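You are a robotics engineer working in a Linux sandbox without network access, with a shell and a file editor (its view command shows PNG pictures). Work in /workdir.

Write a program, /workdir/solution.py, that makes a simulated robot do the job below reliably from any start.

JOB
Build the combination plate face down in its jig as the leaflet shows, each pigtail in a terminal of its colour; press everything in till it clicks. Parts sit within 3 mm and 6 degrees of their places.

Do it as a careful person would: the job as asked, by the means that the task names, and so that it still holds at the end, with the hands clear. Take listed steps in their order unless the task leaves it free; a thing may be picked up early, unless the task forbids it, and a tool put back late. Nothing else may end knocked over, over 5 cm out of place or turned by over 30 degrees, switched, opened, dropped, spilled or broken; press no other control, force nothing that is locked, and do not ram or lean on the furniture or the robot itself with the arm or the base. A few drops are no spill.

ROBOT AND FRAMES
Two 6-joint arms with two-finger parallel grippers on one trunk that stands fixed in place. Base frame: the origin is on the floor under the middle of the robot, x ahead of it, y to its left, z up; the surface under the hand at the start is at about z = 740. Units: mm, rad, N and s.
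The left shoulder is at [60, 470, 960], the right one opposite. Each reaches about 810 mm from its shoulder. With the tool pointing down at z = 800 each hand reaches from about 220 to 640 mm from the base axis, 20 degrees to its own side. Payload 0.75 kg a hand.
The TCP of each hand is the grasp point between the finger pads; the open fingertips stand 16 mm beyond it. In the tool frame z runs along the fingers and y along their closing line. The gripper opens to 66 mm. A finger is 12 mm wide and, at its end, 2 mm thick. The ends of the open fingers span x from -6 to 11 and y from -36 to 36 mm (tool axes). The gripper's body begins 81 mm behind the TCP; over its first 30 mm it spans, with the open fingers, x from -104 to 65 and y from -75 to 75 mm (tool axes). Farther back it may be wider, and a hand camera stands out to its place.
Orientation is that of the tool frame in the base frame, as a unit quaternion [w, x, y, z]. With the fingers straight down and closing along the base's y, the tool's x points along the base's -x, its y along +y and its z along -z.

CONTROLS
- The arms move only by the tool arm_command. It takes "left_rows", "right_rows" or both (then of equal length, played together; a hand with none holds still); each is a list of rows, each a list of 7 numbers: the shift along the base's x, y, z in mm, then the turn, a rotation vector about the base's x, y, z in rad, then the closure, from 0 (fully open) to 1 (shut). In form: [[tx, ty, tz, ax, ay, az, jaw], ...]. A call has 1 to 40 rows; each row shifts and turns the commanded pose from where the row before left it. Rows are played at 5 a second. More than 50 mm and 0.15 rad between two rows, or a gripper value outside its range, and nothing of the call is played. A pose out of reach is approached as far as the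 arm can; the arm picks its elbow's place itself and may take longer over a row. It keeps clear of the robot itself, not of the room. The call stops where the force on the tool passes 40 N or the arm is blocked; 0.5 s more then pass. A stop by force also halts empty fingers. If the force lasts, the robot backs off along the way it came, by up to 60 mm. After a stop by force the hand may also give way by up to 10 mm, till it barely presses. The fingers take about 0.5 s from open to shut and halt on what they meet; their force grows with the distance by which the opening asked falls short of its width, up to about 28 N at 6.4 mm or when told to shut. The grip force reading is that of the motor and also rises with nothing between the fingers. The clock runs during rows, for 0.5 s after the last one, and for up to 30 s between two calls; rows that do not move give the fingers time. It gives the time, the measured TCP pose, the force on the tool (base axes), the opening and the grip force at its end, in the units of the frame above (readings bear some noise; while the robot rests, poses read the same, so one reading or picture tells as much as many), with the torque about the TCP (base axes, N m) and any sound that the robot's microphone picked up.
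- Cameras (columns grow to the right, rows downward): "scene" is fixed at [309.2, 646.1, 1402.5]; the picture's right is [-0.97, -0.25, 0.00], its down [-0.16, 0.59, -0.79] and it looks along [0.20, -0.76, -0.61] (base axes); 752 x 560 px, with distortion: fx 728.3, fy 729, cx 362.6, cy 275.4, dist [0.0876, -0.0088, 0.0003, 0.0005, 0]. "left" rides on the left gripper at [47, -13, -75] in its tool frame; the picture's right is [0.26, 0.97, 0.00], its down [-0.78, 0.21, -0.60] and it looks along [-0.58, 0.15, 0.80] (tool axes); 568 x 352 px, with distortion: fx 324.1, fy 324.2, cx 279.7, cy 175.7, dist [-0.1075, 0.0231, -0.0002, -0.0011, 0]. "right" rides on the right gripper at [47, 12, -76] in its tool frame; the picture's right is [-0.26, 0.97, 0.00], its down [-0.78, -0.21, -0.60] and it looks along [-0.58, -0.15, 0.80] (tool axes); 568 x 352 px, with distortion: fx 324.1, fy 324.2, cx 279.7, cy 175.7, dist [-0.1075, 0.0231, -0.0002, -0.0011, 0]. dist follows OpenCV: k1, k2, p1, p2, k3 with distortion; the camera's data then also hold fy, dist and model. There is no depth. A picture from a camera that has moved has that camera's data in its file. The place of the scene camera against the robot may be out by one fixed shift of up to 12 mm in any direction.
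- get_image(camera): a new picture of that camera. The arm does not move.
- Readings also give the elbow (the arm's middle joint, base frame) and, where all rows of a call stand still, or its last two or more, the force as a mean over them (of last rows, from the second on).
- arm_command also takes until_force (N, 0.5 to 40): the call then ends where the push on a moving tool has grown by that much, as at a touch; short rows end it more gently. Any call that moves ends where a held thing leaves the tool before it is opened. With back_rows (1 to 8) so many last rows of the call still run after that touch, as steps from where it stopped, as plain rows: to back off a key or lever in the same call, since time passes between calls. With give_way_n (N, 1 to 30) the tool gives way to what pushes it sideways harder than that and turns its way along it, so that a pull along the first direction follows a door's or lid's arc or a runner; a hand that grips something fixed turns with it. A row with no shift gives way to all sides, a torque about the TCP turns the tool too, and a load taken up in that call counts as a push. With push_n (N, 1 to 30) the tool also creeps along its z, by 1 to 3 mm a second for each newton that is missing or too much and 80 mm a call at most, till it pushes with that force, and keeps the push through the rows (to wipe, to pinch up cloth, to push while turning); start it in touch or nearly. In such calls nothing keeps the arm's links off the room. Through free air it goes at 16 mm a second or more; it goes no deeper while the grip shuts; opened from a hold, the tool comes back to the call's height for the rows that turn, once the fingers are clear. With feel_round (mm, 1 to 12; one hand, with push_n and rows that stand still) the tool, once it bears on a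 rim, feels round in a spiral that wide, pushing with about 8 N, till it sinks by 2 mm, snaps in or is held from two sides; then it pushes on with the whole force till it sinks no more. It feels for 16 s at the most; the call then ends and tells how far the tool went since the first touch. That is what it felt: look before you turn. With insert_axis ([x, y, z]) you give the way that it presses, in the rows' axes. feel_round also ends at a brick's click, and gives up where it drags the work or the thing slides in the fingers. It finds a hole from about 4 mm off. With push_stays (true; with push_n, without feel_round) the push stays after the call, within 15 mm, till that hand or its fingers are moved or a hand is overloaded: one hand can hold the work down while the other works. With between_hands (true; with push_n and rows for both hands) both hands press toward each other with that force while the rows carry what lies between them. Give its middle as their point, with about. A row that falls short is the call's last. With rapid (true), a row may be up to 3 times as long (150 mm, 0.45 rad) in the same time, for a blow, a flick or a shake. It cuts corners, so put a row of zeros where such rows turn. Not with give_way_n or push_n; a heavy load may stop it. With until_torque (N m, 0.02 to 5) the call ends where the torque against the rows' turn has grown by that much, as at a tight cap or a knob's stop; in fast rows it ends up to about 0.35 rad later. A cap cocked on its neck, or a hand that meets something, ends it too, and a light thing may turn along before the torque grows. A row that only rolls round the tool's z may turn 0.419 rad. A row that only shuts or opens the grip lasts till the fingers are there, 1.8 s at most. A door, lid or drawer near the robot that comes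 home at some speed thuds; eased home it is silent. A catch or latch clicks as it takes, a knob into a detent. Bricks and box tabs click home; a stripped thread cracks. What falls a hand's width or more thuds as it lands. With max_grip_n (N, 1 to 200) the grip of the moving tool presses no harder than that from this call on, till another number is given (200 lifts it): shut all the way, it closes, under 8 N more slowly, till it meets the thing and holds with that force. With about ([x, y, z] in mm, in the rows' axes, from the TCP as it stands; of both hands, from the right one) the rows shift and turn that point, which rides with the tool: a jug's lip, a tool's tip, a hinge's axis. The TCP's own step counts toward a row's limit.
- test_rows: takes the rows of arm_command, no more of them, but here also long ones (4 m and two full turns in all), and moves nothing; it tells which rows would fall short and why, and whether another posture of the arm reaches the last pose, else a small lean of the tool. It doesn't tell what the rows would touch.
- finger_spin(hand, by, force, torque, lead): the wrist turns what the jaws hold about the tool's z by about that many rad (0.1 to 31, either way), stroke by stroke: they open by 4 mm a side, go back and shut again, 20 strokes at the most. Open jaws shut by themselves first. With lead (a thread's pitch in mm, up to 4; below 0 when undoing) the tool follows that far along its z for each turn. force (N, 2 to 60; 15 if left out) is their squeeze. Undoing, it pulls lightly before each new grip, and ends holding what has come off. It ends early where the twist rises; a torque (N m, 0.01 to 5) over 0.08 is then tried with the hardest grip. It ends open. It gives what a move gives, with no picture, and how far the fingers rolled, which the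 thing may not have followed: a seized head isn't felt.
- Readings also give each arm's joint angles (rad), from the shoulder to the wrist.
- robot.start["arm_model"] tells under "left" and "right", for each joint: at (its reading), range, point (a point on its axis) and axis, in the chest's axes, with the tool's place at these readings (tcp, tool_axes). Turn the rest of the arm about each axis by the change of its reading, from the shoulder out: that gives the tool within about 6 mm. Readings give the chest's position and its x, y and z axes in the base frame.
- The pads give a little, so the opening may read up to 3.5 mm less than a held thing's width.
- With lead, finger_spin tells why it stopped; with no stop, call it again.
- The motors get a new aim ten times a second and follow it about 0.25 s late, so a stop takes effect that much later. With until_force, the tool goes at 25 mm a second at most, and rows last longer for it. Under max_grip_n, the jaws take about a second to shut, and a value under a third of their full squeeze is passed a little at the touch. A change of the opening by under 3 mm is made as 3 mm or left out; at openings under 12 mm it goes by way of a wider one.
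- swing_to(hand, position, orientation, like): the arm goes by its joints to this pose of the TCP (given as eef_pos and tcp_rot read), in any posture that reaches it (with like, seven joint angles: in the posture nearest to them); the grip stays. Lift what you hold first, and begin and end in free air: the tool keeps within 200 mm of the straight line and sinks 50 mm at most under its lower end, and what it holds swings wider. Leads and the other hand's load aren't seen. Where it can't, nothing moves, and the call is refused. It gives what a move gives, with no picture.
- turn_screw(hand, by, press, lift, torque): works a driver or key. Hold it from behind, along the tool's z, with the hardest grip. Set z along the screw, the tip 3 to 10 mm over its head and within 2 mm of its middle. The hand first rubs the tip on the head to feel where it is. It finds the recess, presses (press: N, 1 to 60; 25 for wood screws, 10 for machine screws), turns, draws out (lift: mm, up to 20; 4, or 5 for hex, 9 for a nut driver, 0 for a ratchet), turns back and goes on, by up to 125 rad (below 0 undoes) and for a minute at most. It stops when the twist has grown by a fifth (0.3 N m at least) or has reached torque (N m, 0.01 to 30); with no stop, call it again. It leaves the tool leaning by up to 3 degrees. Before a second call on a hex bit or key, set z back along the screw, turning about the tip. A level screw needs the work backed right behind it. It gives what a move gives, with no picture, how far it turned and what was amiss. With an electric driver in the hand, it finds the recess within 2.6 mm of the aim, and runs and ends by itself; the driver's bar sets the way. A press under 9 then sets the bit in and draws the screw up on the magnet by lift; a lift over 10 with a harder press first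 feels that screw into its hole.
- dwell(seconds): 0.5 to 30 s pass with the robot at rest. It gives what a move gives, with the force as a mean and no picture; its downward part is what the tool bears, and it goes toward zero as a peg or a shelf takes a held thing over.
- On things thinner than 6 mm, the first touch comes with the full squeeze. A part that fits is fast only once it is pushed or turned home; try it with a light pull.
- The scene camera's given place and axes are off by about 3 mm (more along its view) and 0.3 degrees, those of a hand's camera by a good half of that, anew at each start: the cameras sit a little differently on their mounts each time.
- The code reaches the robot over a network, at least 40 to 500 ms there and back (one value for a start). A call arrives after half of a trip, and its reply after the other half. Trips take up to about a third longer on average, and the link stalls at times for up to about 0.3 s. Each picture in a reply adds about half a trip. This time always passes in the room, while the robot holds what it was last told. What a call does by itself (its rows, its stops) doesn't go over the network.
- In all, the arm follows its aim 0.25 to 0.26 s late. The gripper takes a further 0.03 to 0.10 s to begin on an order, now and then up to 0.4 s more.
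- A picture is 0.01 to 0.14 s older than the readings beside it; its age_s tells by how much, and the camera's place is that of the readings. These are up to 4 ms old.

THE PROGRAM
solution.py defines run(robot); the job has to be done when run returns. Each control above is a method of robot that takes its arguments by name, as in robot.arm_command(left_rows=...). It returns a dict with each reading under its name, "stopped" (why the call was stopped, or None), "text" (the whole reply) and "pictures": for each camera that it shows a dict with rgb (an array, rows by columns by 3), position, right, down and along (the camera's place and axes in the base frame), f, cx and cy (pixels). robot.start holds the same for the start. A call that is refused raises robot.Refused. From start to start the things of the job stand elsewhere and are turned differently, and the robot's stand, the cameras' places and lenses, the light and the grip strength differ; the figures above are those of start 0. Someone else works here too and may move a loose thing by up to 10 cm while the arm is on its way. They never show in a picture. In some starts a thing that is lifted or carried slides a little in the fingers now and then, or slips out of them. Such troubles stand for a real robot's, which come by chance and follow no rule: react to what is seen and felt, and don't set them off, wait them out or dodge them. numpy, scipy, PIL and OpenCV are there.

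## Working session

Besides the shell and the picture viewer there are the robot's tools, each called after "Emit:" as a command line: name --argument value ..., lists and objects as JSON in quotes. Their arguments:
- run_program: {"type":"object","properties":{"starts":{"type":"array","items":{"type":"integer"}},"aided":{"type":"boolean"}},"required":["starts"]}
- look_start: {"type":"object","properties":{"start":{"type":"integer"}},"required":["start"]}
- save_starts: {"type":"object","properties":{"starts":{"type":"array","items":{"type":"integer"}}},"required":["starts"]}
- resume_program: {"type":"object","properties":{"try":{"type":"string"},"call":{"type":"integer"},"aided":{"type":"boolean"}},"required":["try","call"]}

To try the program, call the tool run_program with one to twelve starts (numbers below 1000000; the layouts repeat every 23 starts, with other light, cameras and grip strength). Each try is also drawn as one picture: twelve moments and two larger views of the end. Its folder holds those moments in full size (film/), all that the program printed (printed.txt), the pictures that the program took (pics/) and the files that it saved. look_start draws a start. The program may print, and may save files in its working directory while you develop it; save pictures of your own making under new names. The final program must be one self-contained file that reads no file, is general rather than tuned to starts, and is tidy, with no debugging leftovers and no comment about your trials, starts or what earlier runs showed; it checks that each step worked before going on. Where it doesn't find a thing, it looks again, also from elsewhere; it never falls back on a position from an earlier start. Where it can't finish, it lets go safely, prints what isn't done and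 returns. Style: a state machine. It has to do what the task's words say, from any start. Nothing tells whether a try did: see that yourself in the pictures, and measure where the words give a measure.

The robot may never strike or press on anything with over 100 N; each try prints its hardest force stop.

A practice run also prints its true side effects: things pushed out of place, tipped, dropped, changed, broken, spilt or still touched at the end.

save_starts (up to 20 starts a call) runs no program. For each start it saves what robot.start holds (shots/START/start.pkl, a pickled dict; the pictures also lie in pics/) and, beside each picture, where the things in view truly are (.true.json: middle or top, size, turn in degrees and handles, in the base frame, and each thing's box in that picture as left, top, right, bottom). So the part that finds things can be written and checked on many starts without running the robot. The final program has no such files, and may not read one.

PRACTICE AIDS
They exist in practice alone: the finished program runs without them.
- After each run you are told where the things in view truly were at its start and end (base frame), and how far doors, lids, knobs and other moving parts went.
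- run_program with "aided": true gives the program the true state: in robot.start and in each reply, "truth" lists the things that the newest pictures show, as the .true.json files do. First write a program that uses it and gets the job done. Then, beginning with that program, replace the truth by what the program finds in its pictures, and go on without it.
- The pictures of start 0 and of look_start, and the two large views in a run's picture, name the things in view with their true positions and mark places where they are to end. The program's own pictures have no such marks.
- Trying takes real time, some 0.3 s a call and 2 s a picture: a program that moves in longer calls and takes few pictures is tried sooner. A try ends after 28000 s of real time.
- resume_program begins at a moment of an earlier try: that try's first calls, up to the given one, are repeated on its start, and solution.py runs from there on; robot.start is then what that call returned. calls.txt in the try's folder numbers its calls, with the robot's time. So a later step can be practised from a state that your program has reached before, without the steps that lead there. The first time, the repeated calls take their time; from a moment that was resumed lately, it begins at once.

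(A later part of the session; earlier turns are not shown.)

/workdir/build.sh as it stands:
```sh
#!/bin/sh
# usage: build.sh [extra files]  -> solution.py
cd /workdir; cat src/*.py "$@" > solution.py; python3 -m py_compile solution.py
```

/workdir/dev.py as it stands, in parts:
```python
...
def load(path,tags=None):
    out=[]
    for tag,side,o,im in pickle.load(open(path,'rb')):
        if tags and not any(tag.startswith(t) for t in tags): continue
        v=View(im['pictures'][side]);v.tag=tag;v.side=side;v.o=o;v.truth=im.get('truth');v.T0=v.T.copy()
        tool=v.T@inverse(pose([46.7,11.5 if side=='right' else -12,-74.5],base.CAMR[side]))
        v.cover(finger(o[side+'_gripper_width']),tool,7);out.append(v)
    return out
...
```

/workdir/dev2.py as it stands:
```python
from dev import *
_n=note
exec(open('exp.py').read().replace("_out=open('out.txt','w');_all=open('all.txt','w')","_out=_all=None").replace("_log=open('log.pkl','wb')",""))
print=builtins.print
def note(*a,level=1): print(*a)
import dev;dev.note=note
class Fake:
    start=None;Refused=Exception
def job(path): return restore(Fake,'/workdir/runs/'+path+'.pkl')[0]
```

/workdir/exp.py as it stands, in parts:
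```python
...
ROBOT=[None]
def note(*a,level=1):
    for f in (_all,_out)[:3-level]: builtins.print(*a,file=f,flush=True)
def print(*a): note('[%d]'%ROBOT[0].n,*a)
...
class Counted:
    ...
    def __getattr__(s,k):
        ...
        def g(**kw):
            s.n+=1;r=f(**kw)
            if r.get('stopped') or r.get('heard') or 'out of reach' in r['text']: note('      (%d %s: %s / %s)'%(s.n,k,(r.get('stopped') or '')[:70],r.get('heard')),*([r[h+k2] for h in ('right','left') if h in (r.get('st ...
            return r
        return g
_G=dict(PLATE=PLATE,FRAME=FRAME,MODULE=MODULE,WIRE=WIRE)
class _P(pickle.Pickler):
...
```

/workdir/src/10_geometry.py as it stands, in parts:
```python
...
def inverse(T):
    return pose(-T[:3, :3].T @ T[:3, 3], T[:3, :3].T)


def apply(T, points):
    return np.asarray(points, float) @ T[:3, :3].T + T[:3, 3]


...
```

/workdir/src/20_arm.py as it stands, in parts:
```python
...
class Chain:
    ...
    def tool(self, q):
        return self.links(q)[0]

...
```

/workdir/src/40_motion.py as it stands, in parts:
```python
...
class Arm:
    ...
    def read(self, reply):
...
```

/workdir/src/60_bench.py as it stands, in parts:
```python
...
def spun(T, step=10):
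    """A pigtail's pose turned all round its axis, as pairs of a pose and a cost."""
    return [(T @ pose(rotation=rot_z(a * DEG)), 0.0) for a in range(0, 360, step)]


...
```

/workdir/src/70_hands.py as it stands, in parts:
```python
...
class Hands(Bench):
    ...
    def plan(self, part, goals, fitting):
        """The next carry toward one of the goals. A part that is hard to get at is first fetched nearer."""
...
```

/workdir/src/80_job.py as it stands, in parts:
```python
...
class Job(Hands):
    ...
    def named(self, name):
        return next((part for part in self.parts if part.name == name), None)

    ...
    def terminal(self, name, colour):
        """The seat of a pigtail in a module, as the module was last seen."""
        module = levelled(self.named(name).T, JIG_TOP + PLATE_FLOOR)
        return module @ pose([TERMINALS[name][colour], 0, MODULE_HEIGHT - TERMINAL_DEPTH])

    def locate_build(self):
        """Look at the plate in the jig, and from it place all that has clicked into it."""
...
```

```bash
cd /workdir && awk '$1>=1424 && $1<=1440' runs/040_start11/calls.txt | cut -c1-140; grep -n "" runs/040_start11/all.txt | sed -n '/1426 arm/,/locate yellow/p' | cut -c1-150 | head -12; cat src/40_motion.py
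```

```text
1424 2214.7 s arm_command
1425 2216.1 s arm_command
1426 2217.4 s arm_command
1427 2218.4 s arm_command
1428 2219.4 s arm_command
1429 2221.6 s arm_command
1430 2223.6 s arm_command
1431 2228.9 s arm_command
1432 2229.7 s swing_to
1433 2232.7 s arm_command
1434 2233.6 s swing_to
1435 2236.0 s arm_command
1436 2236.1 s get_image
1437 2242.8 s arm_command
1438 2243.6 s swing_to
1439 2243.7 s get_image
1440 2246.7 s arm_command
233:      (1426 arm_command:  / snap)
234:    press 7 [-0.2 0.4 0.1 | 0.2 0.3 -0.0] 10.6 ['snap']
235:  pressed 10 Fz 11 [2.4 1.3 0.1] ['snap']
236:[1430] Step: fit pigtail
237:  locate plate 0.50 n572 [ 538.3 -129.9  763.4] moved [-1.0 -0.2 1.5 | 0.4 -0.5 -0.4]
238:  sits plate [0.2 -0.4 1.6 | -0.8 -0.5 179.5]
239:  sits plate [0.2 -0.4 1.6 | 0.4 -0.5 -0.5]
240:  locate yellow pigtail 0.79 n62 [ 595.7 -363.   788.5] moved [-0.0 -0.4 0.6 | -0.6 -0.1 -0.1]


# ---------------------------------------------------------------------------
# Moving one arm.
# ---------------------------------------------------------------------------

# A joint rests this far (rad) from its command: it sags under weight and trails by its friction.
SAG = np.array([0.0, 3.3, 2.0, 11.0, 8.0, 0.0]) * 1e-3
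FRICTION = np.array([2.8, 10.0, 6.0, 2.8, 5.0, 2.3]) * 1e-3
FRICTION_PER_TORQUE = np.array([0.0, 1.4, 0.0, 0.0, 0.0, 0.0]) * 1e-3
STIFFNESS = np.array([300.0, 265.0, 227.0, 60.0, 60.0, 30.0]) * 1e3
SEVEN = [0, 1, 3, 4, 5, 6]
SHOULDER = 1


def between(A, B, step, turn=0.1):
    """Poses along the straight way from A to B, without A."""
    twist = difference(B, A)
    count = max(1, math.ceil(max(np.linalg.norm(twist[:3]) / step, np.linalg.norm(twist[3:]) / turn)))
    return [nudged(A, twist * k / count) for k in range(1, count + 1)]


class Arm:
    """One arm. Poses given to it and taken from it are true poses, not those that it reads."""

    def __init__(self, robot, side, heard):
        self.robot, self.side, self.chain, self.heard = robot, side, Chain(side), heard
        self.offsets = np.zeros(6)
        self.base = self.footing = np.eye(4)
        self.read(robot.start)
        self.given_mount = inverse(self.chain.tool(self.q)) @ View(robot.start['pictures'][side]).T
        self.mount = self.given_mount
        self.direction = np.ones(6)
        self.trim, self.give = np.zeros((2, 6)), np.zeros(6)
        self.command = self.q - self.lag(self.q)
        self.jaw = 0.0
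        self.load = self.grip = None

    def read(self, reply):
        side = self.side
        q = np.array(reply[side + '_joint angles'])[SEVEN]
        w, x, y, z = reply[side + '_tcp_rot']
        self.q = self.fuse(q, pose(reply[side + '_eef_pos'], Rotation.from_quat([x, y, z, w]).as_matrix()))
        self.opening = reply[side + '_gripper_width']
        self.wrench = np.r_[reply[side + '_wrist_force'], np.multiply(reply[side + '_wrist_torque'], 1000)]
        self.heard += [reply['heard']] if reply.get('heard') else []
        self.reply = reply

    def fuse(self, q, T):
        """The joint angles that agree best with a reading of the joints and one of the pose."""
        scale = np.array([0.15] * 3 + [0.001] * 3)
        J = self.chain.jacobian(q) / scale[:, None]
        return q + np.linalg.solve(J.T @ J + np.eye(6) / 0.0007 ** 2, J.T @ (difference(T, self.chain.tool(q)) / scale))

    def tool(self, q=None):
        return self.base @ self.chain.tool((self.q if q is None else q) + self.offsets)

    def joints(self, T):
        return self.chain.joints(inverse(self.base) @ T)[0] - self.offsets

    def reaches(self, T, stretch=0.0):
        """Whether a pose is in reach; a stretch of 1 uses up the margin that plans leave."""
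        q, distance = self.chain.joints(inverse(self.base) @ T)
        return (distance < REACH + 4 * stretch) & ((q > JOINT_MIN - 0.05 * stretch)
                                                   & (q < JOINT_MAX + 0.05 * stretch)).all(-1)

    def within_reach(self, T):
        """The pose, drawn toward the shoulder if it lies too far from it."""
        wrist = apply(inverse(self.base) @ T, [0, 0, -HAND]) - self.chain.shoulder
        longest = math.sqrt(max((REACH + 1) ** 2 - wrist[2] ** 2, 1.0))
        return shifted(T, np.r_[wrist[:2], 0] * min(longest / np.linalg.norm(wrist[:2]) - 1, 0))

    def lag(self, q):
        torques = self.chain.weight_torques(q)
        friction = FRICTION + FRICTION_PER_TORQUE * np.abs(torques)
        return SAG * torques - self.direction * friction + np.where(self.direction > 0, *self.trim) + self.give

    def learn_lag(self, moved):
        """Adapt the lag of the joints that have just moved through free air and come to rest."""
        surprise = np.clip(self.q - self.command - self.lag(self.q), -0.01, 0.01) * moved
        self.trim += 0.2 * surprise * np.array([self.direction > 0, self.direction < 0])

    def play(self, commands, hold=0, **options):
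        """Send joint commands as rows; False if the arm was stopped."""
        rows, T = [], self.chain.tool(self.command)
        for command in commands:
            command = np.minimum(command, COMMAND_MAX)
            for step in between(T, self.chain.tool(command), 48, 0.14):
                rows.append([float(v) for v in difference(step, T)] + [self.jaw])
                T = step
            self.command = command
        rows += [[0.0] * 6 + [self.jaw]] * hold
        for first in range(0, len(rows), 40):
            self.read(self.robot.arm_command(**{self.side + '_rows': rows[first:first + 40]}, **options))
            if self.reply['stopped'] or 'out of reach' in self.reply['text']:
                self.command, self.give = self.q, np.zeros(6)
                return False
        return True

    def follow(self, path, hold=0, **options):
        """Go through these joint angles, allowing for sag and friction."""
        commands, last = [], self.q
        for q in path:
            moves = np.abs(q - last) > 0.0015
            self.direction = np.where(moves, np.sign(q - last), self.direction)
            last = np.where(moves, q, last)
            commands.append(q - self.lag(q))
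        return self.play(commands, hold, **options)

    def go(self, T, step=25.0, hold=0, **options):
        ways = between(self.tool(), T, step)
        return self.follow([self.joints(self.within_reach(way)) for way in ways], hold, **options)

    def miss(self, goal, point):
        """The twist, taken at a point of the tool, that is still needed to reach the goal."""
        T = self.tool()
        return np.r_[apply(goal, point) - apply(T, point), difference(goal, T)[3:]]

    def correct(self, miss, point):
        """The command that makes up for a small miss. The shoulder never rises for it: it sticks too hard."""
        scale = np.array([0.15, 0.15, 1.0, 0.01, 0.01, 0.01])
        reluctance = np.diag(1 / np.square([0.004, 0.002, 0.002, 0.01, 0.01, 0.01]))
        J = self.chain.jacobian(self.q + self.offsets, apply(self.tool(), point)) / scale[:, None]
        step = np.linalg.solve(J.T @ J + reluctance, J.T @ (miss / scale))
        if step[SHOULDER] < 0:
            J[:, SHOULDER] = 0
            step = np.linalg.solve(J.T @ J + reluctance, J.T @ (miss / scale))
        moves = np.abs(step) > 0.0007
        self.direction = np.where(moves, np.sign(step), self.direction)
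        return np.where(moves, self.q + step - self.lag(self.q), self.command), step * moves

    def settle(self, goal, point, tolerance=0.5, tries=6):
        """Bring a point of the tool over the place that it has at the goal; return the miss that is left."""
        for _ in range(tries):
            if np.linalg.norm(self.miss(goal, point)[:2]) < tolerance:
                break
            before, (command, step) = self.q, self.correct(self.miss(goal, point), point)
            self.play([command], hold=1)
            self.learn_lag((step != 0) & (((self.q - before) * self.direction > 0.001) | (np.abs(step) > 0.0015)))
        return np.linalg.norm(self.miss(goal, point)[:2])

    def creep(self, shift):
        """Shift the command a little way, keeping the corrections that it holds."""
        change, old_lag = self.joints(shifted(self.tool(), shift)) - self.q, self.lag(self.q)
        if change[SHOULDER] < 0:
            change = self.joints(shifted(self.tool(), shift * UP)) - self.q
        self.direction = np.where(np.abs(change) > 0.0007, np.sign(change), self.direction)
        start = self.command + old_lag - self.lag(self.q)
        return self.play([start + change / 2, start + change], hold=1)

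    def approach(self, goal, point, tolerance=0.5):
        """Come down to the goal, so that the joints' friction is known, and settle there."""
        self.go(shifted(goal, 6 * UP), 6)
        self.go(goal, 3, hold=1)
        return self.settle(goal, point, tolerance)

    def lower(self, goal, point):
        """Steer a point of the tool down to its place at the goal, or until it is borne; return the height left."""
        start, asked = self.miss(goal, point)[2], 0.0
        miss = self.miss(goal, point)
        while miss[2] < -0.7 and asked - (miss[2] - start) < 7:
            depth = np.clip(-miss[2], 1.5, 4.0)
            asked += depth
            if not self.creep(np.r_[0.7 * miss[:2], -depth]):
                break
            miss = self.miss(goal, point)
            note('      lower', miss[:3], self.wrench[2], level=2)
        return -miss[2]

    def rise(self, height, step=6.0):
        return self.go(shifted(self.tool(), height * UP), step)

    def press(self, force, point, over, sunk):
        """Bear down with this force at a point of the tool that has sunk so far, and keep it over a place."""
        tool, start = self.tool(), self.command
        at = apply(tool, point)
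        give = force * self.chain.jacobian(self.q + self.offsets, at)[2] / STIFFNESS
        end = self.command = start + self.q - self.joints(shifted(tool, sunk * UP)) + self.give - give
        self.give = give
        if np.linalg.norm((over - at)[:2]) > 0.5:
            end = self.correct(np.r_[(over - at)[:2], np.zeros(4)], point)[0]
        self.command = start
        return self.play([start + (end - start) * k / 3 for k in (1, 2, 3)], hold=1)

    def relax(self):
        self.give = np.zeros(6)
        self.play([self.q - self.lag(self.q)], hold=1)

    def open_to(self, opening, **options):
        self.jaw = float(np.clip(1 - opening / FULL_OPENING, 0, 1))
        self.play([], hold=3, **options)

    def swing(self, q):
        """Go to these joint angles by an absolute order, which puts the command in step again."""
        self.direction = np.sign(q - self.q)
        self.command = q - self.lag(q)
        T = self.chain.tool(self.command)
        x, y, z, w = Rotation.from_matrix(T[:3, :3]).as_quat()
        self.read(self.robot.swing_to(hand=self.side, position=T[:3, 3].tolist(), orientation=[w, x, y, z],
                                      like=np.insert(self.command, 2, 0.0).tolist()))

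    def look(self):
        view = View(self.robot.get_image(camera=self.side)['pictures'][self.side])
        view.arm, view.q = self, self.fuse(self.q, view.T @ inverse(self.given_mount))
        view.T = self.tool(view.q) @ self.mount
        view.cover(finger(self.opening), self.tool(view.q), 7)
        return view


class Calibration:
    """Finds the jig's pose, and each arm's joint offsets, footing and camera mount, from views of the jig."""

    ARM_SPREAD = np.r_[1.0 * DEG, 0.5 * DEG, 0.5 * DEG, [2.5 * DEG] * 3, [2.0] * 3, [0.17 * DEG] * 3,
                       [1.0] * 3, [0.3 * DEG] * 3]
    JIG_SPREAD = np.array([30.0, 30.0, 0.3, 0.1 * DEG, 0.1 * DEG, 10 * DEG])
    FLOOR = np.diag(np.square([0.25] * 3 + [0.001] * 3))

    def __init__(self, arms, jig):
        self.arms, self.first_jig, self.jig = arms, jig, jig
        self.x = np.zeros(18 * len(arms) + 6)
        self.seen = []

    def add(self, view, fit):
        if fit:
            note('   ', view.arm.side, view.q.round(1), '%.2f %d' % (fit.support, fit.count), twist(fit.T, self.jig), level=2)
            covariance = 4 * np.linalg.inv(fit.information + spread(10, 5)) + self.FLOOR
            whiten = np.linalg.inv(np.linalg.cholesky(covariance))
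            self.seen.append((view.arm, view.q, inverse(view.T) @ fit.T, whiten))
            self.solve()

    def count(self, arm):
        return sum(seen[0] is arm for seen in self.seen)

    def solve(self):
        prior = np.diag(1 / np.square(np.r_[np.tile(self.ARM_SPREAD, len(self.arms)), self.JIG_SPREAD]))
        for tolerance in (100, 100, 10, 5, 5):
            H, g = prior.copy(), -prior @ self.x
            for arm, q, relative, whiten in self.seen:
                miss, J = self._miss(arm, q, relative)
                miss, J = whiten @ miss, whiten @ J
                trust = 1 / (1 + miss @ miss / tolerance ** 2)
                H += trust * J.T @ J
                g -= trust * J.T @ miss
            self.x += np.linalg.solve(H, g)
            self.jig = nudged(self.first_jig, self.x[-6:])
            for arm, x in zip(self.arms, self.x[:-6].reshape(-1, 18)):
                arm.offsets = x[:6].copy()
                arm.mount = nudged(arm.given_mount, x[6:12])
                arm.base = arm.footing = nudged(pose(arm.chain.shoulder), x[12:]) @ pose(-arm.chain.shoulder)

    def _miss(self, arm, q, relative):
        tool = arm.tool(q)
        camera = tool @ arm.mount
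        seen = camera @ relative
        point = seen[:3, 3]

        def rigid(axes, pivot):
            return np.block([[axes, np.cross(axes.T, point - pivot).T], [np.zeros((3, 3)), axes]])

        J = np.zeros((6, len(self.x)))
        first = 18 * self.arms.index(arm)
        J[:, first:first + 18] = np.hstack([arm.chain.jacobian(q + arm.offsets, point),
                                            rigid(tool[:3, :3], camera[:3, 3]), rigid(np.eye(3), arm.chain.shoulder)])
        J[:, -6:] = -np.eye(6)
        return difference(seen, self.jig), J
```

View /workdir/runs/040_start11/film.png

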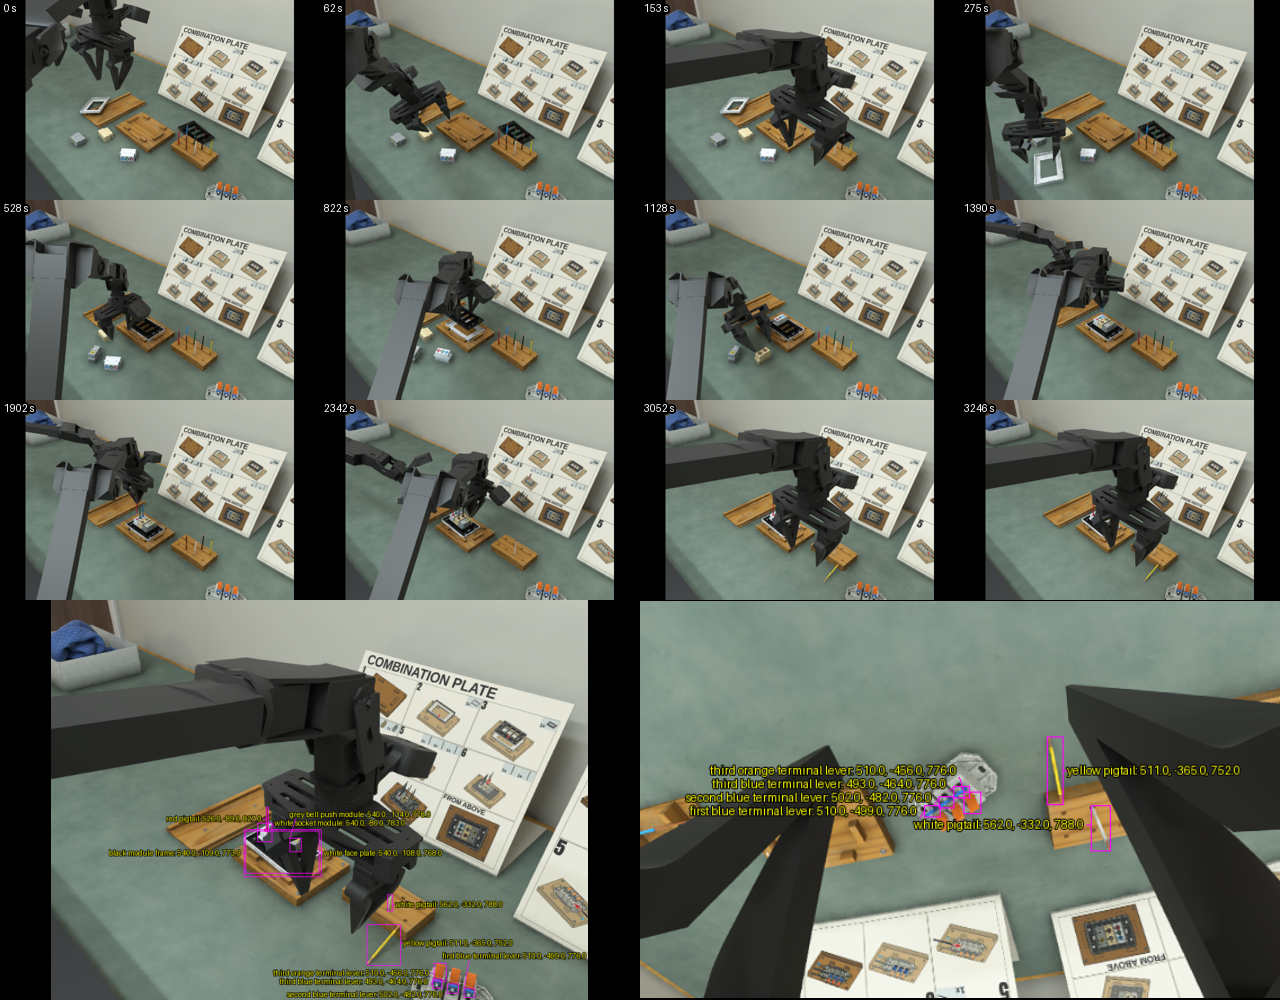

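```bash
cd /workdir && f=$(find shots -name "*scene*.true.json" | head -1); python3 -c "
import json;d=json.load(open('$f'));print(type(d), (d if isinstance(d,list) else list(d.values())[0])[:2])" | cut -c1-600; cat src/50_plan.py; grep -n "def finger" -B3 -A22 src/*.py | cut -d- -f3- | cut -c1-170
```

```text
# ---------------------------------------------------------------------------
# What stands on the table, and ways round it.
# ---------------------------------------------------------------------------

TRAVEL_GAP = 35.0
LIFT = 25.0
REGRIP_COST = 4.0


class Terrain:
    """A map of how high things stand, in cells of one millimetre."""

    WIDENING = (1, 4, 10)

    def __init__(self, ground, things):
        self.height = ground.copy()
        for shape, T in things:
            self._add(shape, T)
        railed = np.maximum(self.height, np.where(ground > TABLE_Z, np.float32(TRAY_RAIL), 0))
        self.widened = [cv2.dilate(railed if grade else self.height, disc(radius))
                        for grade, radius in enumerate(self.WIDENING)]

    def _add(self, shape, T):
        for solid in shape.bulk:
            corners = apply(T, solid)
            low = np.clip(np.floor(corners[:, :2].min(0) - MAP_ORIGIN), 0, MAP_SIZE).astype(int)
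            high = np.clip(np.ceil(corners[:, :2].max(0) - MAP_ORIGIN) + 1, 0, MAP_SIZE).astype(int)
            cells = np.moveaxis(np.mgrid[low[0]:high[0], low[1]:high[1]], 0, -1) + MAP_ORIGIN
            planes = ConvexHull(corners).equations
            slope = np.where(np.abs(planes[:, 2]) < 1e-6, 1e-6, planes[:, 2])
            level = -(cells @ planes[:, :2].T + planes[:, 3]) / slope
            top, bottom = level[..., slope > 0].min(-1), level[..., slope < 0].max(-1)
            patch = self.height[low[0]:high[0], low[1]:high[1]]
            np.maximum(patch, np.where(top >= bottom, top, 0), out=patch)

    def gap(self, points, grade):
        """How far above the map the points lie; a higher grade keeps a wider margin."""
        cells = np.clip(np.rint(points[..., :2] - MAP_ORIGIN), 0, np.subtract(MAP_SIZE, 1)).astype(np.int32)
        return points[..., 2] - self.widened[min(grade, 2)][cells[..., 0], cells[..., 1]]

    def hand_gap(self, tools, opening, grade=0, load=None):
        """The least gap under a hand, and what it carries, for each of a stack of tool poses."""
        tips, rest = hand_points(opening)
        turns, places = np.swapaxes(tools[..., :3, :3], -1, -2), tools[..., None, :3, 3]
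        tips = tips if load is None else np.vstack([tips, load])
        return np.minimum(self.gap(tips @ turns + places, grade).min(-1),
                          self.gap(rest @ turns + places, grade + 1).min(-1) - 3)


def route(arm, goal, terrain, opening, load=None):
    """Joint angles that lead from where the arm is to the goal, well above what stands between."""
    first, last = arm.q, arm.joints(goal)
    count = 2 + int(np.abs((last - first) / [0.04, 0.05, 0.08, 0.1, 0.1, 0.12]).max())
    tools = np.array([arm.tool(q) for q in np.linspace(first, last, count)])
    lifts = np.maximum(TRAVEL_GAP - terrain.hand_gap(tools, opening, 2, load), 0)
    lifts = ndimage.uniform_filter1d(ndimage.maximum_filter1d(lifts, 5, mode='nearest'), 3, mode='nearest')
    raised = [shifted(T, lift * UP) for T, lift in zip(tools, lifts)]
    ways = between(tools[0], raised[0], 15) + raised[1:] + between(raised[-1], goal, 20)
    return [arm.joints(arm.within_reach(T)) for T in ways]


def posture_cost(arm, tools):
    """How awkward each of a stack of tool poses is; infinite where the arm can't take it and lift from it."""
    q, distance = arm.chain.joints(inverse(arm.base) @ tools)
    lifted = tools.copy()
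    lifted[..., 2, 3] += LIFT
    lean = np.arccos(np.clip(-tools[..., 2, 2], -1, 1))
    cost = (2 * lean ** 2 + (np.maximum(distance - 570, 0) / 35) ** 2 + 0.2 * q[..., 3] ** 2
            + 0.6 * (q[..., 5] / JOINT_MAX[5]) ** 4 + 3 * np.maximum(0.6 - q[..., 4], 0)
            + 5 * np.maximum(q[..., SHOULDER] - 1.08, 0))
    return np.where(arm.reaches(tools) & arm.reaches(lifted) & (lean < 60 * DEG), cost, np.inf)


def grip_costs(arms, holds, places, terrain):
    """Cost of each grip on a part at each of these places, as [place, arm, grip]."""
    tools = np.array(places)[:, None] @ np.array([grip.T for grip in holds])
    costs = np.stack([posture_cost(arm, tools) for arm in arms], 1)
    sizes = np.array([(grip.width, grip.opening) for grip in holds])
    for size in np.unique(sizes, axis=0):
        where = np.nonzero(np.isfinite(costs).any(1) & (sizes == size).all(1))
        for first in range(0, len(where[0]), 500):
            place, grip = (index[first:first + 500] for index in where)
            for opening, grade, penalty in ((size[0], 0, np.inf), (size[1], 0, np.inf), (size[1], 1, 0.8)):
                tight = terrain.hand_gap(tools[place, grip], opening, grade) < 0
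                costs[place[tight], :, grip[tight]] += penalty
                place, grip = place[~tight], grip[~tight]
    return costs


class Move:
    """One carry: which arm takes the part by which grip, from what pose to what pose."""

    def __init__(self, arm, grip, source, target, final, cost):
        self.arm, self.grip, self.source, self.target, self.final, self.cost = arm, grip, source, target, final, cost


def plan_move(arms, holds, sources, goals, stops, terrain, fitting):
    """The first carry on the cheapest way from one of the sources to one of the goals, or None.

    All places are pairs of a pose and an extra cost. At a stop the part may be set down for a new grip.
    """
    def costs(places):
        extra = np.array([cost for _, cost in places])
        return grip_costs(arms, holds, [T for T, _ in places], terrain) + extra[:, None, None]

    if not goals:
        return None
    own = np.array([grip.cost for grip in holds])
    at_source = costs(sources) + own
    onward = costs(goals) + np.where([grip.fits or not fitting for grip in holds], 0, np.inf)
    if stops and (at_source.min(0) + onward.min(0)).min() > REGRIP_COST + at_source.min():
        at_stop, ahead = costs(stops), onward.min(0)
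        for _ in range(3):
            rest = (at_stop + own + ahead).min((1, 2), keepdims=True) + REGRIP_COST
            ahead = np.minimum(ahead, (at_stop + rest).min(0))
        onward = np.concatenate([onward, at_stop + rest])
    total = at_source.min(0) + onward.min(0)
    arm, grip = np.unravel_index(np.argmin(total), total.shape)
    if not np.isfinite(total[arm, grip]):
        return None
    source, target = np.argmin(at_source[:, arm, grip]), np.argmin(onward[:, arm, grip])
    move = Move(arms[arm], holds[grip], sources[source][0], (goals + stops)[target][0], target < len(goals),
                total[arm, grip])
    note('  move', arms[arm].side, 'cost %.1f' % total[arm, grip], 'width', move.grip.width, 'own', move.grip.cost, 'lean', [round(tilt_of(T @ move.grip.T @ pose(rotation=DOWN)) / DEG) for T in (move.source, move.target)], move.final, move.target[:3, 3].round())
    return move


def viewpoints(arm, target, distance):
    """A stack of tool poses from which the arm's camera has the target in the middle of its picture."""
    toward = heading(target - arm.chain.shoulder)
    leans = [(0, 0)] + [(turn, lean) for lean in (15, 30, 45) for turn in range(-135, 181, 45)]
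    turns = np.array([rot_z(toward + turn * DEG) @ rot_y(-lean * DEG) @ rot_z(-turn * DEG) @ DOWN @ rot_z(roll * DEG)
                      for turn, lean in leans for roll in range(-150, 151, 25)])
    tools = np.tile(np.eye(4), (len(turns), 1, 1))
    tools[:, :3, :3] = turns
    tools[:, :3, 3] = target - turns @ apply(arm.mount, unit([0, -0.12, 1]) * distance)
    return tools


HAND_SHAPE = Shape(hand_solids(40), spacing=50)


def sees_past(worker, q, arm, tool, target):
    """Whether an arm can go to this tool pose clear of the worker, posed by q, and see the target past its hand."""
    into, (elbow, wrist) = inverse(worker.tool(q)), worker.chain.links(q)[2][2:4]
    if HAND_SHAPE.hides(apply(into @ tool, arm.mount[:3, 3]), apply(into, circle(target, 10, 6))).mean() > 0.3:
        return False
    points = np.vstack(hand_points(FULL_OPENING))[::4]
    for way in np.linspace(arm.joints(tool), arm.q, 5)[:-1]:
        world = apply(arm.tool(way), points)
        forearm = np.linalg.norm(world[:, None] - np.linspace(elbow, wrist, 8), axis=-1).min()
        if forearm < 90 or HAND_SHAPE.clearance(apply(into, world)).min() < 30:
            return False
    return True


def crowding(sights, target, posts):
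    """For each line of sight to a target: how many of these upright posts stand in line with it."""
    across = unit(np.cross(sights, UP))
    return np.exp(-np.square(across @ (np.reshape(posts, (-1, 3)) - target).T / 6)).sum(1)
                   for kg, centre, carriers in masses)


src/20_arm.py:72:def finger(opening):
    """The two fingers in the tool frame, as convex solids."""
    taper = [box(-2.3 - 0.215 * d, 7.3 + 0.228 * d, 0, 1.2 + 0.4 * d, 16 - d, 16 - d) for d in range(0, 81, 10)]
    knuckle = [(21, -41), (26, -46), (29.5, -50.7), (31, -54.8), (30, -58.5), (25, -63), (18, -67), (10, -50)]
    parts = [np.vstack(pair) for pair in zip(taper[:-1], taper[1:])]
    parts += [prism(knuckle, y, y + 9) for y in (0, 9, 18)]
    return mirrored([p + [0, opening / 2, 0] for p in parts], 1)


def surface(solids, spacing):
    """Points spread over the faces of convex solids."""
    points = []
    for solid in solids:
        for a, b, c in solid[ConvexHull(solid).simplices]:
            n = math.ceil(2 * max(np.linalg.norm([b - a, c - a, c - b], axis=1)) / spacing)
            points += [a + (b - a) * i / n + (c - a) * j / n for i in range(n + 1) for j in range(n + 1 - i)]
    points = np.array(points)
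    kept = np.unique(np.round(points / spacing), axis=0, return_index=True)[1]
    return np.unique(np.vstack([points[kept]] + list(solids)), axis=0)


def prism(outline, y0, y1):
    """A solid with this outline in x and z."""
    return np.array([(x, y, z) for x, z in outline for y in (y0, y1)], float)


src/20_arm.py:98:def finger_slice(near, far):
    """The room that one finger takes between two distances from its tip."""
    return np.vstack([box(-np.clip(2.3 + 0.37 * d, 4.5, 27), max(10.5, 7.3 + 0.228 * d), 0, min(2 + 0.44 * d, 27),
                          16 - d, 16 - d) for d in (near, far)])


TIP = np.array([3.0, 0.0, 16.0])
TIP_HALF_WIDTH = 7.5
FINGERTIP = [finger_slice(0, 14), finger_slice(14, 30)]
FINGER_BACK = [finger_slice(30, 56),
               prism([(-24, -40), (21, -40), (30, -53), (30, -58), (18, -75), (-18, -75), (-27, -55)], 0, 27)]
HAND_BODY = [box(-18, 18, -74, 74, -100, -75), box(-40, 34, -36, 36, -235, -95),
             prism([(-104, -93), (-62, -112), (-40, -112), (-40, -134), (-75, -140), (-113, -117)], -22, 22),
             prism([(30, -84), (52, -70), (64, -82), (53, -94), (30, -94)], -24, 24)]
HAND_POINTS = [surface(FINGERTIP, 3), surface(FINGER_BACK, 6), surface(HAND_BODY, 8)]


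def hand_solids(opening):
    return HAND_BODY + mirrored([solid + [0, opening / 2, 0] for solid in FINGERTIP + FINGER_BACK], 1)


def hand_points(opening):
    """Points on the fingertips, and on the rest of a hand with this opening."""Traceback (most recent call last):
  File "<string>", line 2, in <module>
    import json;d=json.load(open('shots/3/pics/000_scene.true.json'));print(type(d), (d if isinstance(d,list) else list(d.values())[0])[:2])
                                                                                     ~~~~~~~~~~~~~~~~~~~~~~~~~~~~~~~~~~~~~~~~~~~~~~~~~~^^^^
TypeError: 'float' object is not subscriptable
```

```bash
cd /workdir && head -c 500 shots/3/pics/000_scene.true.json | tr -d '\n '; echo; grep -n "^WIRE\b" -B2 -A12 src/35_shapes.py | cut -c1-190; grep -n "^class Grip" -A42 src/35_shapes.py | cut -d- -f2- | cut -c1-170
```

```text
{"time_s":0.0,"things":[{"name":"whitefaceplate","centre":[357.0,42.0,753.0],"size":[118.0,79.0,9.0],"yaw":12.0,"tilt":8,"foot_top_z":[740.0,765.0],"box":[298,446,419,548]},{"name":"blackmoduleframe","centre":[530.0,46.0,759.0],"size":[112.0,73.0,16.0],"yaw":-7.0,"tilt":16,"foot_top_z":[740.0,779.0],"box":[164,396,284,477]},{"name":"whitesocketmodule","centre":[426.0,-310.0,751.0],"size":[22.0,51.0,34.0],"yaw":9.0,"tilt":90,"foot
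66:class Grip:
    """A pose of the tool on a part, and the point that it closes on, in the part's frame."""

    def __init__(self, T, centre, width, opening, fits, cost, slack=3.5):
        self.T, self.centre, self.width, self.opening = T, tuple(centre), width, opening
        self.fits, self.cost, self.slack = fits, cost, slack

    def holds(self, reading):
        return max(self.width - self.slack - 1, 0.6) < reading < self.width + self.slack


def grips(centre, closing, up, width, leans, depth, side=99.0, spare=7.0, fits=-1, cost=0.0, most=8.0):
    """Grips that close on centre, leaning from up about the closing line, each both ways round.

    The fingertips go as far past the centre as depth (against up) and side allow.
    Those that lean by no more than fits degrees serve to fit the part.
    """
    found = []
    for lean in leans:
        sine, cosine = abs(math.sin(lean * DEG)), abs(math.cos(lean * DEG))
        past = min((depth - TIP_HALF_WIDTH * sine) / max(cosine, 1e-3),
                   (side - TIP_HALF_WIDTH * cosine) / max(sine, 1e-3), most)
        along = -rot(closing * lean * DEG) @ up
        for y in (closing, -closing):
            R = np.c_[np.cross(y, along), y, along]
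            T = pose(centre + along * past - R @ TIP, R)
            found.append(Grip(T, centre, width, min(width + 2 * spare, FULL_OPENING), abs(lean) <= fits, cost))
    return found


class Kind:
    """A kind of part: its shape, its grips, and the ways it rests on a table (poses with the table at z = 0)."""

    def __init__(self, shape, holds, rests):
        self.shape, self.grips = shape, holds
        self.centre = (shape.corners.min(0) + shape.corners.max(0)) / 2
        self.radius = np.linalg.norm(shape.corners - self.centre, axis=1).max()
        self.points = surface(shape.bulk, 5)
        turned = [pose(rotation=R) @ pose(-self.centre) for R in rests]
        self.rests = [shifted(T, -apply(T, shape.corners)[:, 2].min() * UP) for T in turned]


def plate_kind():
```

```bash
cd /workdir && sed -n '/^def wire_kind/,/^PLATE/p' src/35_shapes.py | cut -c1-190; python - <<'E'
s=open('exp.py').read()
s=s.replace("""            return r
        return g
""","""            if 'truth' in r: watch(s.n,k,r)
            return r
        return g
_seen={}
def watch(n,k,r):
    t=r['truth'];t=t['things'] if isinstance(t,dict) else t
    for x in t:
        if 'centre' not in x or not any(w in x['name'] for w in ('plate','module','pigtail')): continue
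        v=np.array([*x['centre'],x.get('tilt',0)],float);o=_seen.get(x['name'])
        if o is None or np.abs(v-o).max()>1.5:
            _seen[x['name']]=v
            if o is not None: note('      TRUTH',n,k,x['name'],v,level=1 if 'face plate' in x['name'] else 2)
""")
open('exp.py','w').write(s)
E
cat > t1.py <<'E'
RESUME=['040_start11/ck1430']
def patch(job,state):
    R=ROBOT[0];raw=R.r
    class Spy:
        start=raw.start;Refused=raw.Refused
        def __getattr__(s,k):
            def g(**kw):
                r=getattr(raw,k)(**kw)
                note(R.n,k,list(kw)[:1],[(a,r.get(a+'_eef_pos'),r.get(a+'_wrist_force')) for a in ('right','left')],'truth' in r and len(r['truth']))
                watch(R.n,k,r);watch(R.n,'scene',raw.get_image(camera='scene'));return r
            return g
    r=raw.get_image(camera='scene');watch(0,'',r);note(_seen);raw.get_image(camera='left');raw.get_image(camera='right')
    note([(a.side,a.tool()[:3,3],a.opening) for a in job.arms])
    R.r=Spy();job.locate_build();raise SystemError
E
./build.sh exp.py t1.py
```

```text
def wire_kind():
    """Origin: the end that goes into the terminal; z along it. The shallow grips are for one that has fallen."""
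    shape = Rod([(0, BARE_END, 1.05), (BARE_END, WIRE_LENGTH - BARE_END, WIRE_RADIUS),
                 (WIRE_LENGTH - BARE_END, WIRE_LENGTH, 1.05)])
    holds = []
    for height, past, cost in ((42, 8, 0.0), (50, 8, 0.15), (58, 8, 0.4), (62, 5, 1.0)):
        holds += grips([0, 0, height], Y_AXIS, UP, 3.5, range(0, 56, 5), 12, spare=5.5, fits=55, cost=cost, most=past)
    for height in (43, 55):
        holds += grips([0, 0, height], Y_AXIS, UP, 3.5, range(35, 91, 5), 12, 0.0, spare=5.5, cost=2.0)
    return Kind(shape, holds, [rot_y(90 * DEG)])


CENTRE_GRIPS = collar_grips(0, 0.0) + collar_grips(-12, 0.3) + collar_grips(12, 0.3)
PLATE, FRAME, MODULE, WIRE = plate_kind(), frame_kind(), module_kind(), wire_kind()
```

Emit:
resume_program --try "040_start11" --call 1430 --aided true

```text
start 11: the program ran to its end; ended at 2245 s after 21 calls; force stops 0; side effects: none; picture: runs/041_start11/film.png
truly, at the start (base frame, mm): white face plate middle [501.0, 119.0, 755.0], turned 37.0 degrees; black module frame middle [665.0, -255.0, 748.0], turned 78.0 degrees; white socket module middle [422.0, -183.0, 751.0], turned -139.0 degrees; cream switch module middle [429.0, -54.0, 751.0], turned -7.0 degrees; grey bell push module middle [348.0, -13.0, 751.0], turned -178.0 degrees; blue pigtail middle [598.0, -268.0, 788.0], turned -90.0 degrees; green pigtail middle [599.0, -300.0, 788.0], turned -90.0 degrees; red pigtail middle [561.0, -267.0, 788.0], turned -90.0 degrees; black pigtail middle [598.0, -332.0, 788.0], turned -90.0 degrees; brown pigtail middle [561.0, -298.0, 788.0], turned -90.0 degrees; yellow pigtail middle [597.0, -364.0, 788.0], turned -90.0 degrees; white pigtail middle [562.0, -332.0, 788.0], turned -90.0 degrees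; third blue terminal lever middle [493.0, -464.0, 776.0], turned to 60.0 degrees (shut 0.0, open 60.0); third orange terminal lever middle [510.0, -456.0, 776.0], turned to 60.0 degrees (shut 0.0, open 60.0); second blue terminal lever middle [502.0, -482.0, 776.0], turned to 60.0 degrees (shut 0.0, open 60.0); second orange terminal lever middle [519.0, -474.0, 776.0], turned to 60.0 degrees (shut 0.0, open 60.0)
truly, at the end (base frame, mm): white face plate middle [539.0, -130.0, 762.0], turned 90.0 degrees; black module frame middle [539.0, -130.0, 768.0], turned -90.0 degrees; white socket module middle [539.0, -105.0, 776.0], turned -90.0 degrees; cream switch module middle [539.0, -130.0, 775.0], turned -90.0 degrees; grey bell push module middle [539.0, -154.0, 775.0], turned -90.0 degrees; blue pigtail middle [551.0, -104.0, 820.0], turned -153.0 degrees; green pigtail middle [538.0, -104.0, 819.0], turned -171.0 degrees; red pigtail middle [525.0, -104.0, 819.0], turned -64.0 degrees; black pigtail middle [549.0, -130.0, 819.0], turned 110.0 degrees; brown pigtail middle [529.0, -130.0, 819.0], turned 139.0 degrees; yellow pigtail middle [597.0, -364.0, 788.0], turned -90.0 degrees; white pigtail middle [562.0, -332.0, 788.0], turned -90.0 degrees; third orange terminal lever middle [510.0, -456.0, 776.0], turned to 60.0 degrees (shut 0.0, open 60.0); third blue terminal lever middle [493.0, -464.0, 776.0], turned to 60.0 degrees (shut 0.0, open 60.0); second orange terminal lever middle [519.0, -474.0, 776.0], turned to 60.0 degrees (shut 0.0, open 60.0); second blue terminal lever middle [502.0, -482.0, 776.0], turned to 60.0 degrees (shut 0.0, open 60.0)
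truly, parts that move: third blue terminal lever turns from 0 (shut) to 60 (open) degrees: 60 at the start, 60 to 60 on the way, 60 at the end; third orange terminal lever turns from 0 (shut) to 60 (open) degrees: 60 at the start, 60 to 60 on the way, 60 at the end; second blue terminal lever turns from 0 (shut) to 60 (open) degrees: 60 at the start, 60 to 60 on the way, 60 at the end; second orange terminal lever turns from 0 (shut) to 60 (open) degrees: 60 at the start, 60 to 60 on the way, 60 at the end; first blue terminal lever turns from 0 (shut) to 60 (open) degrees: 60 at the start, 60 to 60 on the way, 60 at the end; first orange terminal lever turns from 0 (shut) to 60 (open) degrees: 60 at the start, 60 to 60 on the way, 60 at the end
```

```bash
cd /workdir && cut -c1-330 runs/041_start11/all.txt | head -36; ls runs/041_start11/pics | head -8
```

```text
{'white face plate': array([ 541., -130.,  762.,    0.]), 'black module frame': array([ 541., -130.,  768.,    0.]), 'white socket module': array([ 540., -106.,  776.,    1.]), 'cream switch module': array([ 540., -130.,  775.,    0.]), 'grey bell push module': array([ 541., -154.,  775.,    0.]), 'blue pigtail': array([ 553., -
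[('right', array([ 527.59, -133.9 ,  881.77]), 14.2), ('left', array([429.81, -64.19, 879.93]), 65.9)]
1431 arm_command ['left_rows'] [('right', [527.3, -134.7, 883.4], [0.1, 0.3, -4.6]), ('left', [331.8, 427.5, 1001.5], [6.9, -1.5, -0.3])] 16
1432 swing_to ['hand'] [('right', [527.3, -134.7, 883.4], [0.0, 0.0, -3.9]), ('left', [332.0, 428.1, 1000.0], [-0.9, 0.3, 1.6])] 16
1433 arm_command ['right_rows'] [('right', [549.2, -112.9, 861.2], [2.8, 1.2, 6.4]), ('left', [332.1, 428.1, 999.5], [-1.3, 0.0, 1.1])] 16
      TRUTH 1433 arm_command green pigtail [ 538. -105.  819.  177.]
1434 swing_to ['hand'] [('right', [550.8, -113.2, 846.3], [4.9, 1.0, 5.5]), ('left', [332.1, 428.1, 999.5], [-0.9, -0.1, 1.9])] 16
      TRUTH 1434 swing_to white face plate [ 539. -129.  763.    1.]
      TRUTH 1434 swing_to black module frame [ 539. -129.  769.    1.]
      TRUTH 1434 swing_to grey bell push module [ 539. -153.  776.    1.]
      TRUTH 1434 swing_to blue pigtail [ 551. -105.  820.    1.]
      TRUTH 1434 swing_to green pigtail [ 536. -104.  820.  176.]
      TRUTH 1434 swing_to red pigtail [ 524. -105.  819.    2.]
      TRUTH 1434 swing_to black pigtail [ 548. -129.  819.    1.]
      TRUTH 1434 swing_to brown pigtail [ 528. -129.  819.    1.]
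1435 arm_command ['right_rows'] [('right', [558.4, -120.5, 853.9], [-0.6, -6.5, 5.6]), ('left', [332.1, 428.1, 999.5], [-0.5, 0.3, 2.9])] 16
      TRUTH 1435 arm_command white face plate [ 539. -129.  770.   11.]
      TRUTH 1435 arm_command black module frame [ 538. -129.  776.   11.]
      TRUTH 1435 arm_command white socket module [ 536. -105.  783.   13.]
      TRUTH 1435 arm_command cream switch module [ 536. -129.  783.   11.]
      TRUTH 1435 arm_command grey bell push module [ 536. -153.  783.   11.]
      TRUTH 1435 arm_command blue pigtail [ 539. -102.  828.   13.]
      TRUTH 1435 arm_command green pigtail [ 525. -101.  825.  165.]
      TRUTH 1435 arm_command red pigtail [ 514. -102.  823.   13.]
      TRUTH 1435 arm_command black pigtail [ 538. -129.  827.   11.]
      TRUTH 1435 arm_command brown pigtail [ 518. -129.  823.   11.]
1436 get_image ['camera'] [('right', None, None), ('left', None, None)] 16
1437 arm_command ['right_rows'] [('right', [506.7, -143.5, 844.2], [2.0, 1.4, 3.8]), ('left', [332.1, 428.1, 999.5], [-1.4, 1.4, 1.5])] 16
      TRUTH 1437 arm_command white face plate [ 539. -130.  762.    0.]
      TRUTH 1437 arm_command black module frame [ 539. -130.  768.    0.]
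      TRUTH 1437 arm_command white socket module [ 539. -105.  776.    2.]
      TRUTH 1437 arm_command cream switch module [ 539. -130.  775.    0.]
      TRUTH 1437 arm_command grey bell push module [ 539. -154.  775.    0.]
      TRUTH 1437 arm_command blue pigtail [ 551. -104.  820.    2.]
      TRUTH 1437 arm_command green pigtail [ 538. -104.  819.  178.]
      TRUTH 1437 arm_command red pigtail [ 525. -104.  819.    2.]
1499_scene.json
1499_scene.png
1500_left.json
1500_left.png
1501_right.json
1501_right.png
1503_scene.json
1503_scene.png
```

```bash
cd /workdir && sed -n '/1054\]/,/1118\]/p' runs/040_start11/all.txt | grep -A12 "enter miss" | cut -c1-130; sed -n '/1142\]/,/1224\]/p' runs/040_start11/all.txt | grep -A6 "enter miss" | cut -c1-130; cat > k9.py <<'E'
from dev2 import *
for ck,T in (('1054',None),('1142',None),('1253',None)):
    J=job('040_start11/ck'+ck);part=J.named('red pigtail');seat=J.terminal('socket','red')
    m=J.plan(part,spun(seat),True);tool=m.target@m.grip.T
    print(m.grip.centre,'tool x',tool[:3,0].round(2),'y',tool[:3,1].round(2),'z',tool[:3,2].round(2))
    for c in ('green','blue'):
        print(c,apply(inverse(tool)@J.named(c+' pigtail').T,[[0,0,65],[0,0,76]]).round(1).tolist())
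E
python k9.py
```

```text
  enter miss 0.7 [0.0 -0.7 17.2 | 0.4 -0.1 0.0]
      lower [ -0.7   -1.17 -11.32] 1.2
      lower [-2.63 -2.59 -9.02] 10.1
      lower [-4.14 -3.79 -8.85] 13.8
  entered left 12.8 [4.1 3.8 12.8 | 1.2 -1.1 0.2] 13.8
    press 4 [-1.1 1.7 12.3 | 0.7 -0.2 0.0] 10.0 []
  pressed 7 Fz 10 [12.8 12.3] []
[1118] Trouble: the red pigtail lies so in the hand that it cannot be placed
  enter miss 3.3 [2.2 2.4 25.6 | 0.6 -1.0 0.1]
      lower [ -3.56  -3.43 -21.68] 14.0
      lower [ -5.24  -4.71 -21.5 ] 18.0
  entered left 25.5 [5.2 4.7 25.5 | 1.1 -1.6 0.1] 18.0
    press 4 [0.6 -0.3 25.1 | 0.1 -0.7 0.0] 21.8 []
  pressed 7 Fz 22 [25.5 25.1] []
[1224] Trouble: the red pigtail lies so in the hand that it cannot be placed
  move right cost 0.6 width 3.5 own 0.4 lean [11, 10] True [ 524. -108.  780.]
(0, 0, 58) tool x [-0.98  0.01 -0.17] y [0.01 1.   0.  ] z [ 0.17 -0.   -0.98]
green [[-11.0, 0.0, 3.4], [-12.9, 0.0, -7.5]]
blue [[-23.8, 0.0, 5.6], [-25.7, 0.0, -5.2]]
  move right cost 0.5 width 3.5 own 0.4 lean [10, 10] True [ 523. -105.  780.]
(0, 0, 58) tool x [-0.98 -0.01 -0.17] y [-0.01  1.    0.  ] z [ 0.17  0.   -0.98]
green [[-11.0, 0.0, 3.4], [-12.9, 0.0, -7.5]]
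blue [[-23.8, 0.0, 5.6], [-25.7, 0.0, -5.2]]
  move right cost 0.5 width 3.5 own 0.4 lean [9, 10] True [ 525. -107.  780.]
(0, 0, 58) tool x [-0.98  0.01 -0.17] y [0.01 1.   0.  ] z [ 0.17 -0.   -0.98]
green [[-11.0, 0.0, 3.4], [-12.9, 0.0, -7.5]]
blue [[-23.8, 0.0, 5.6], [-25.7, 0.0, -5.2]]
```

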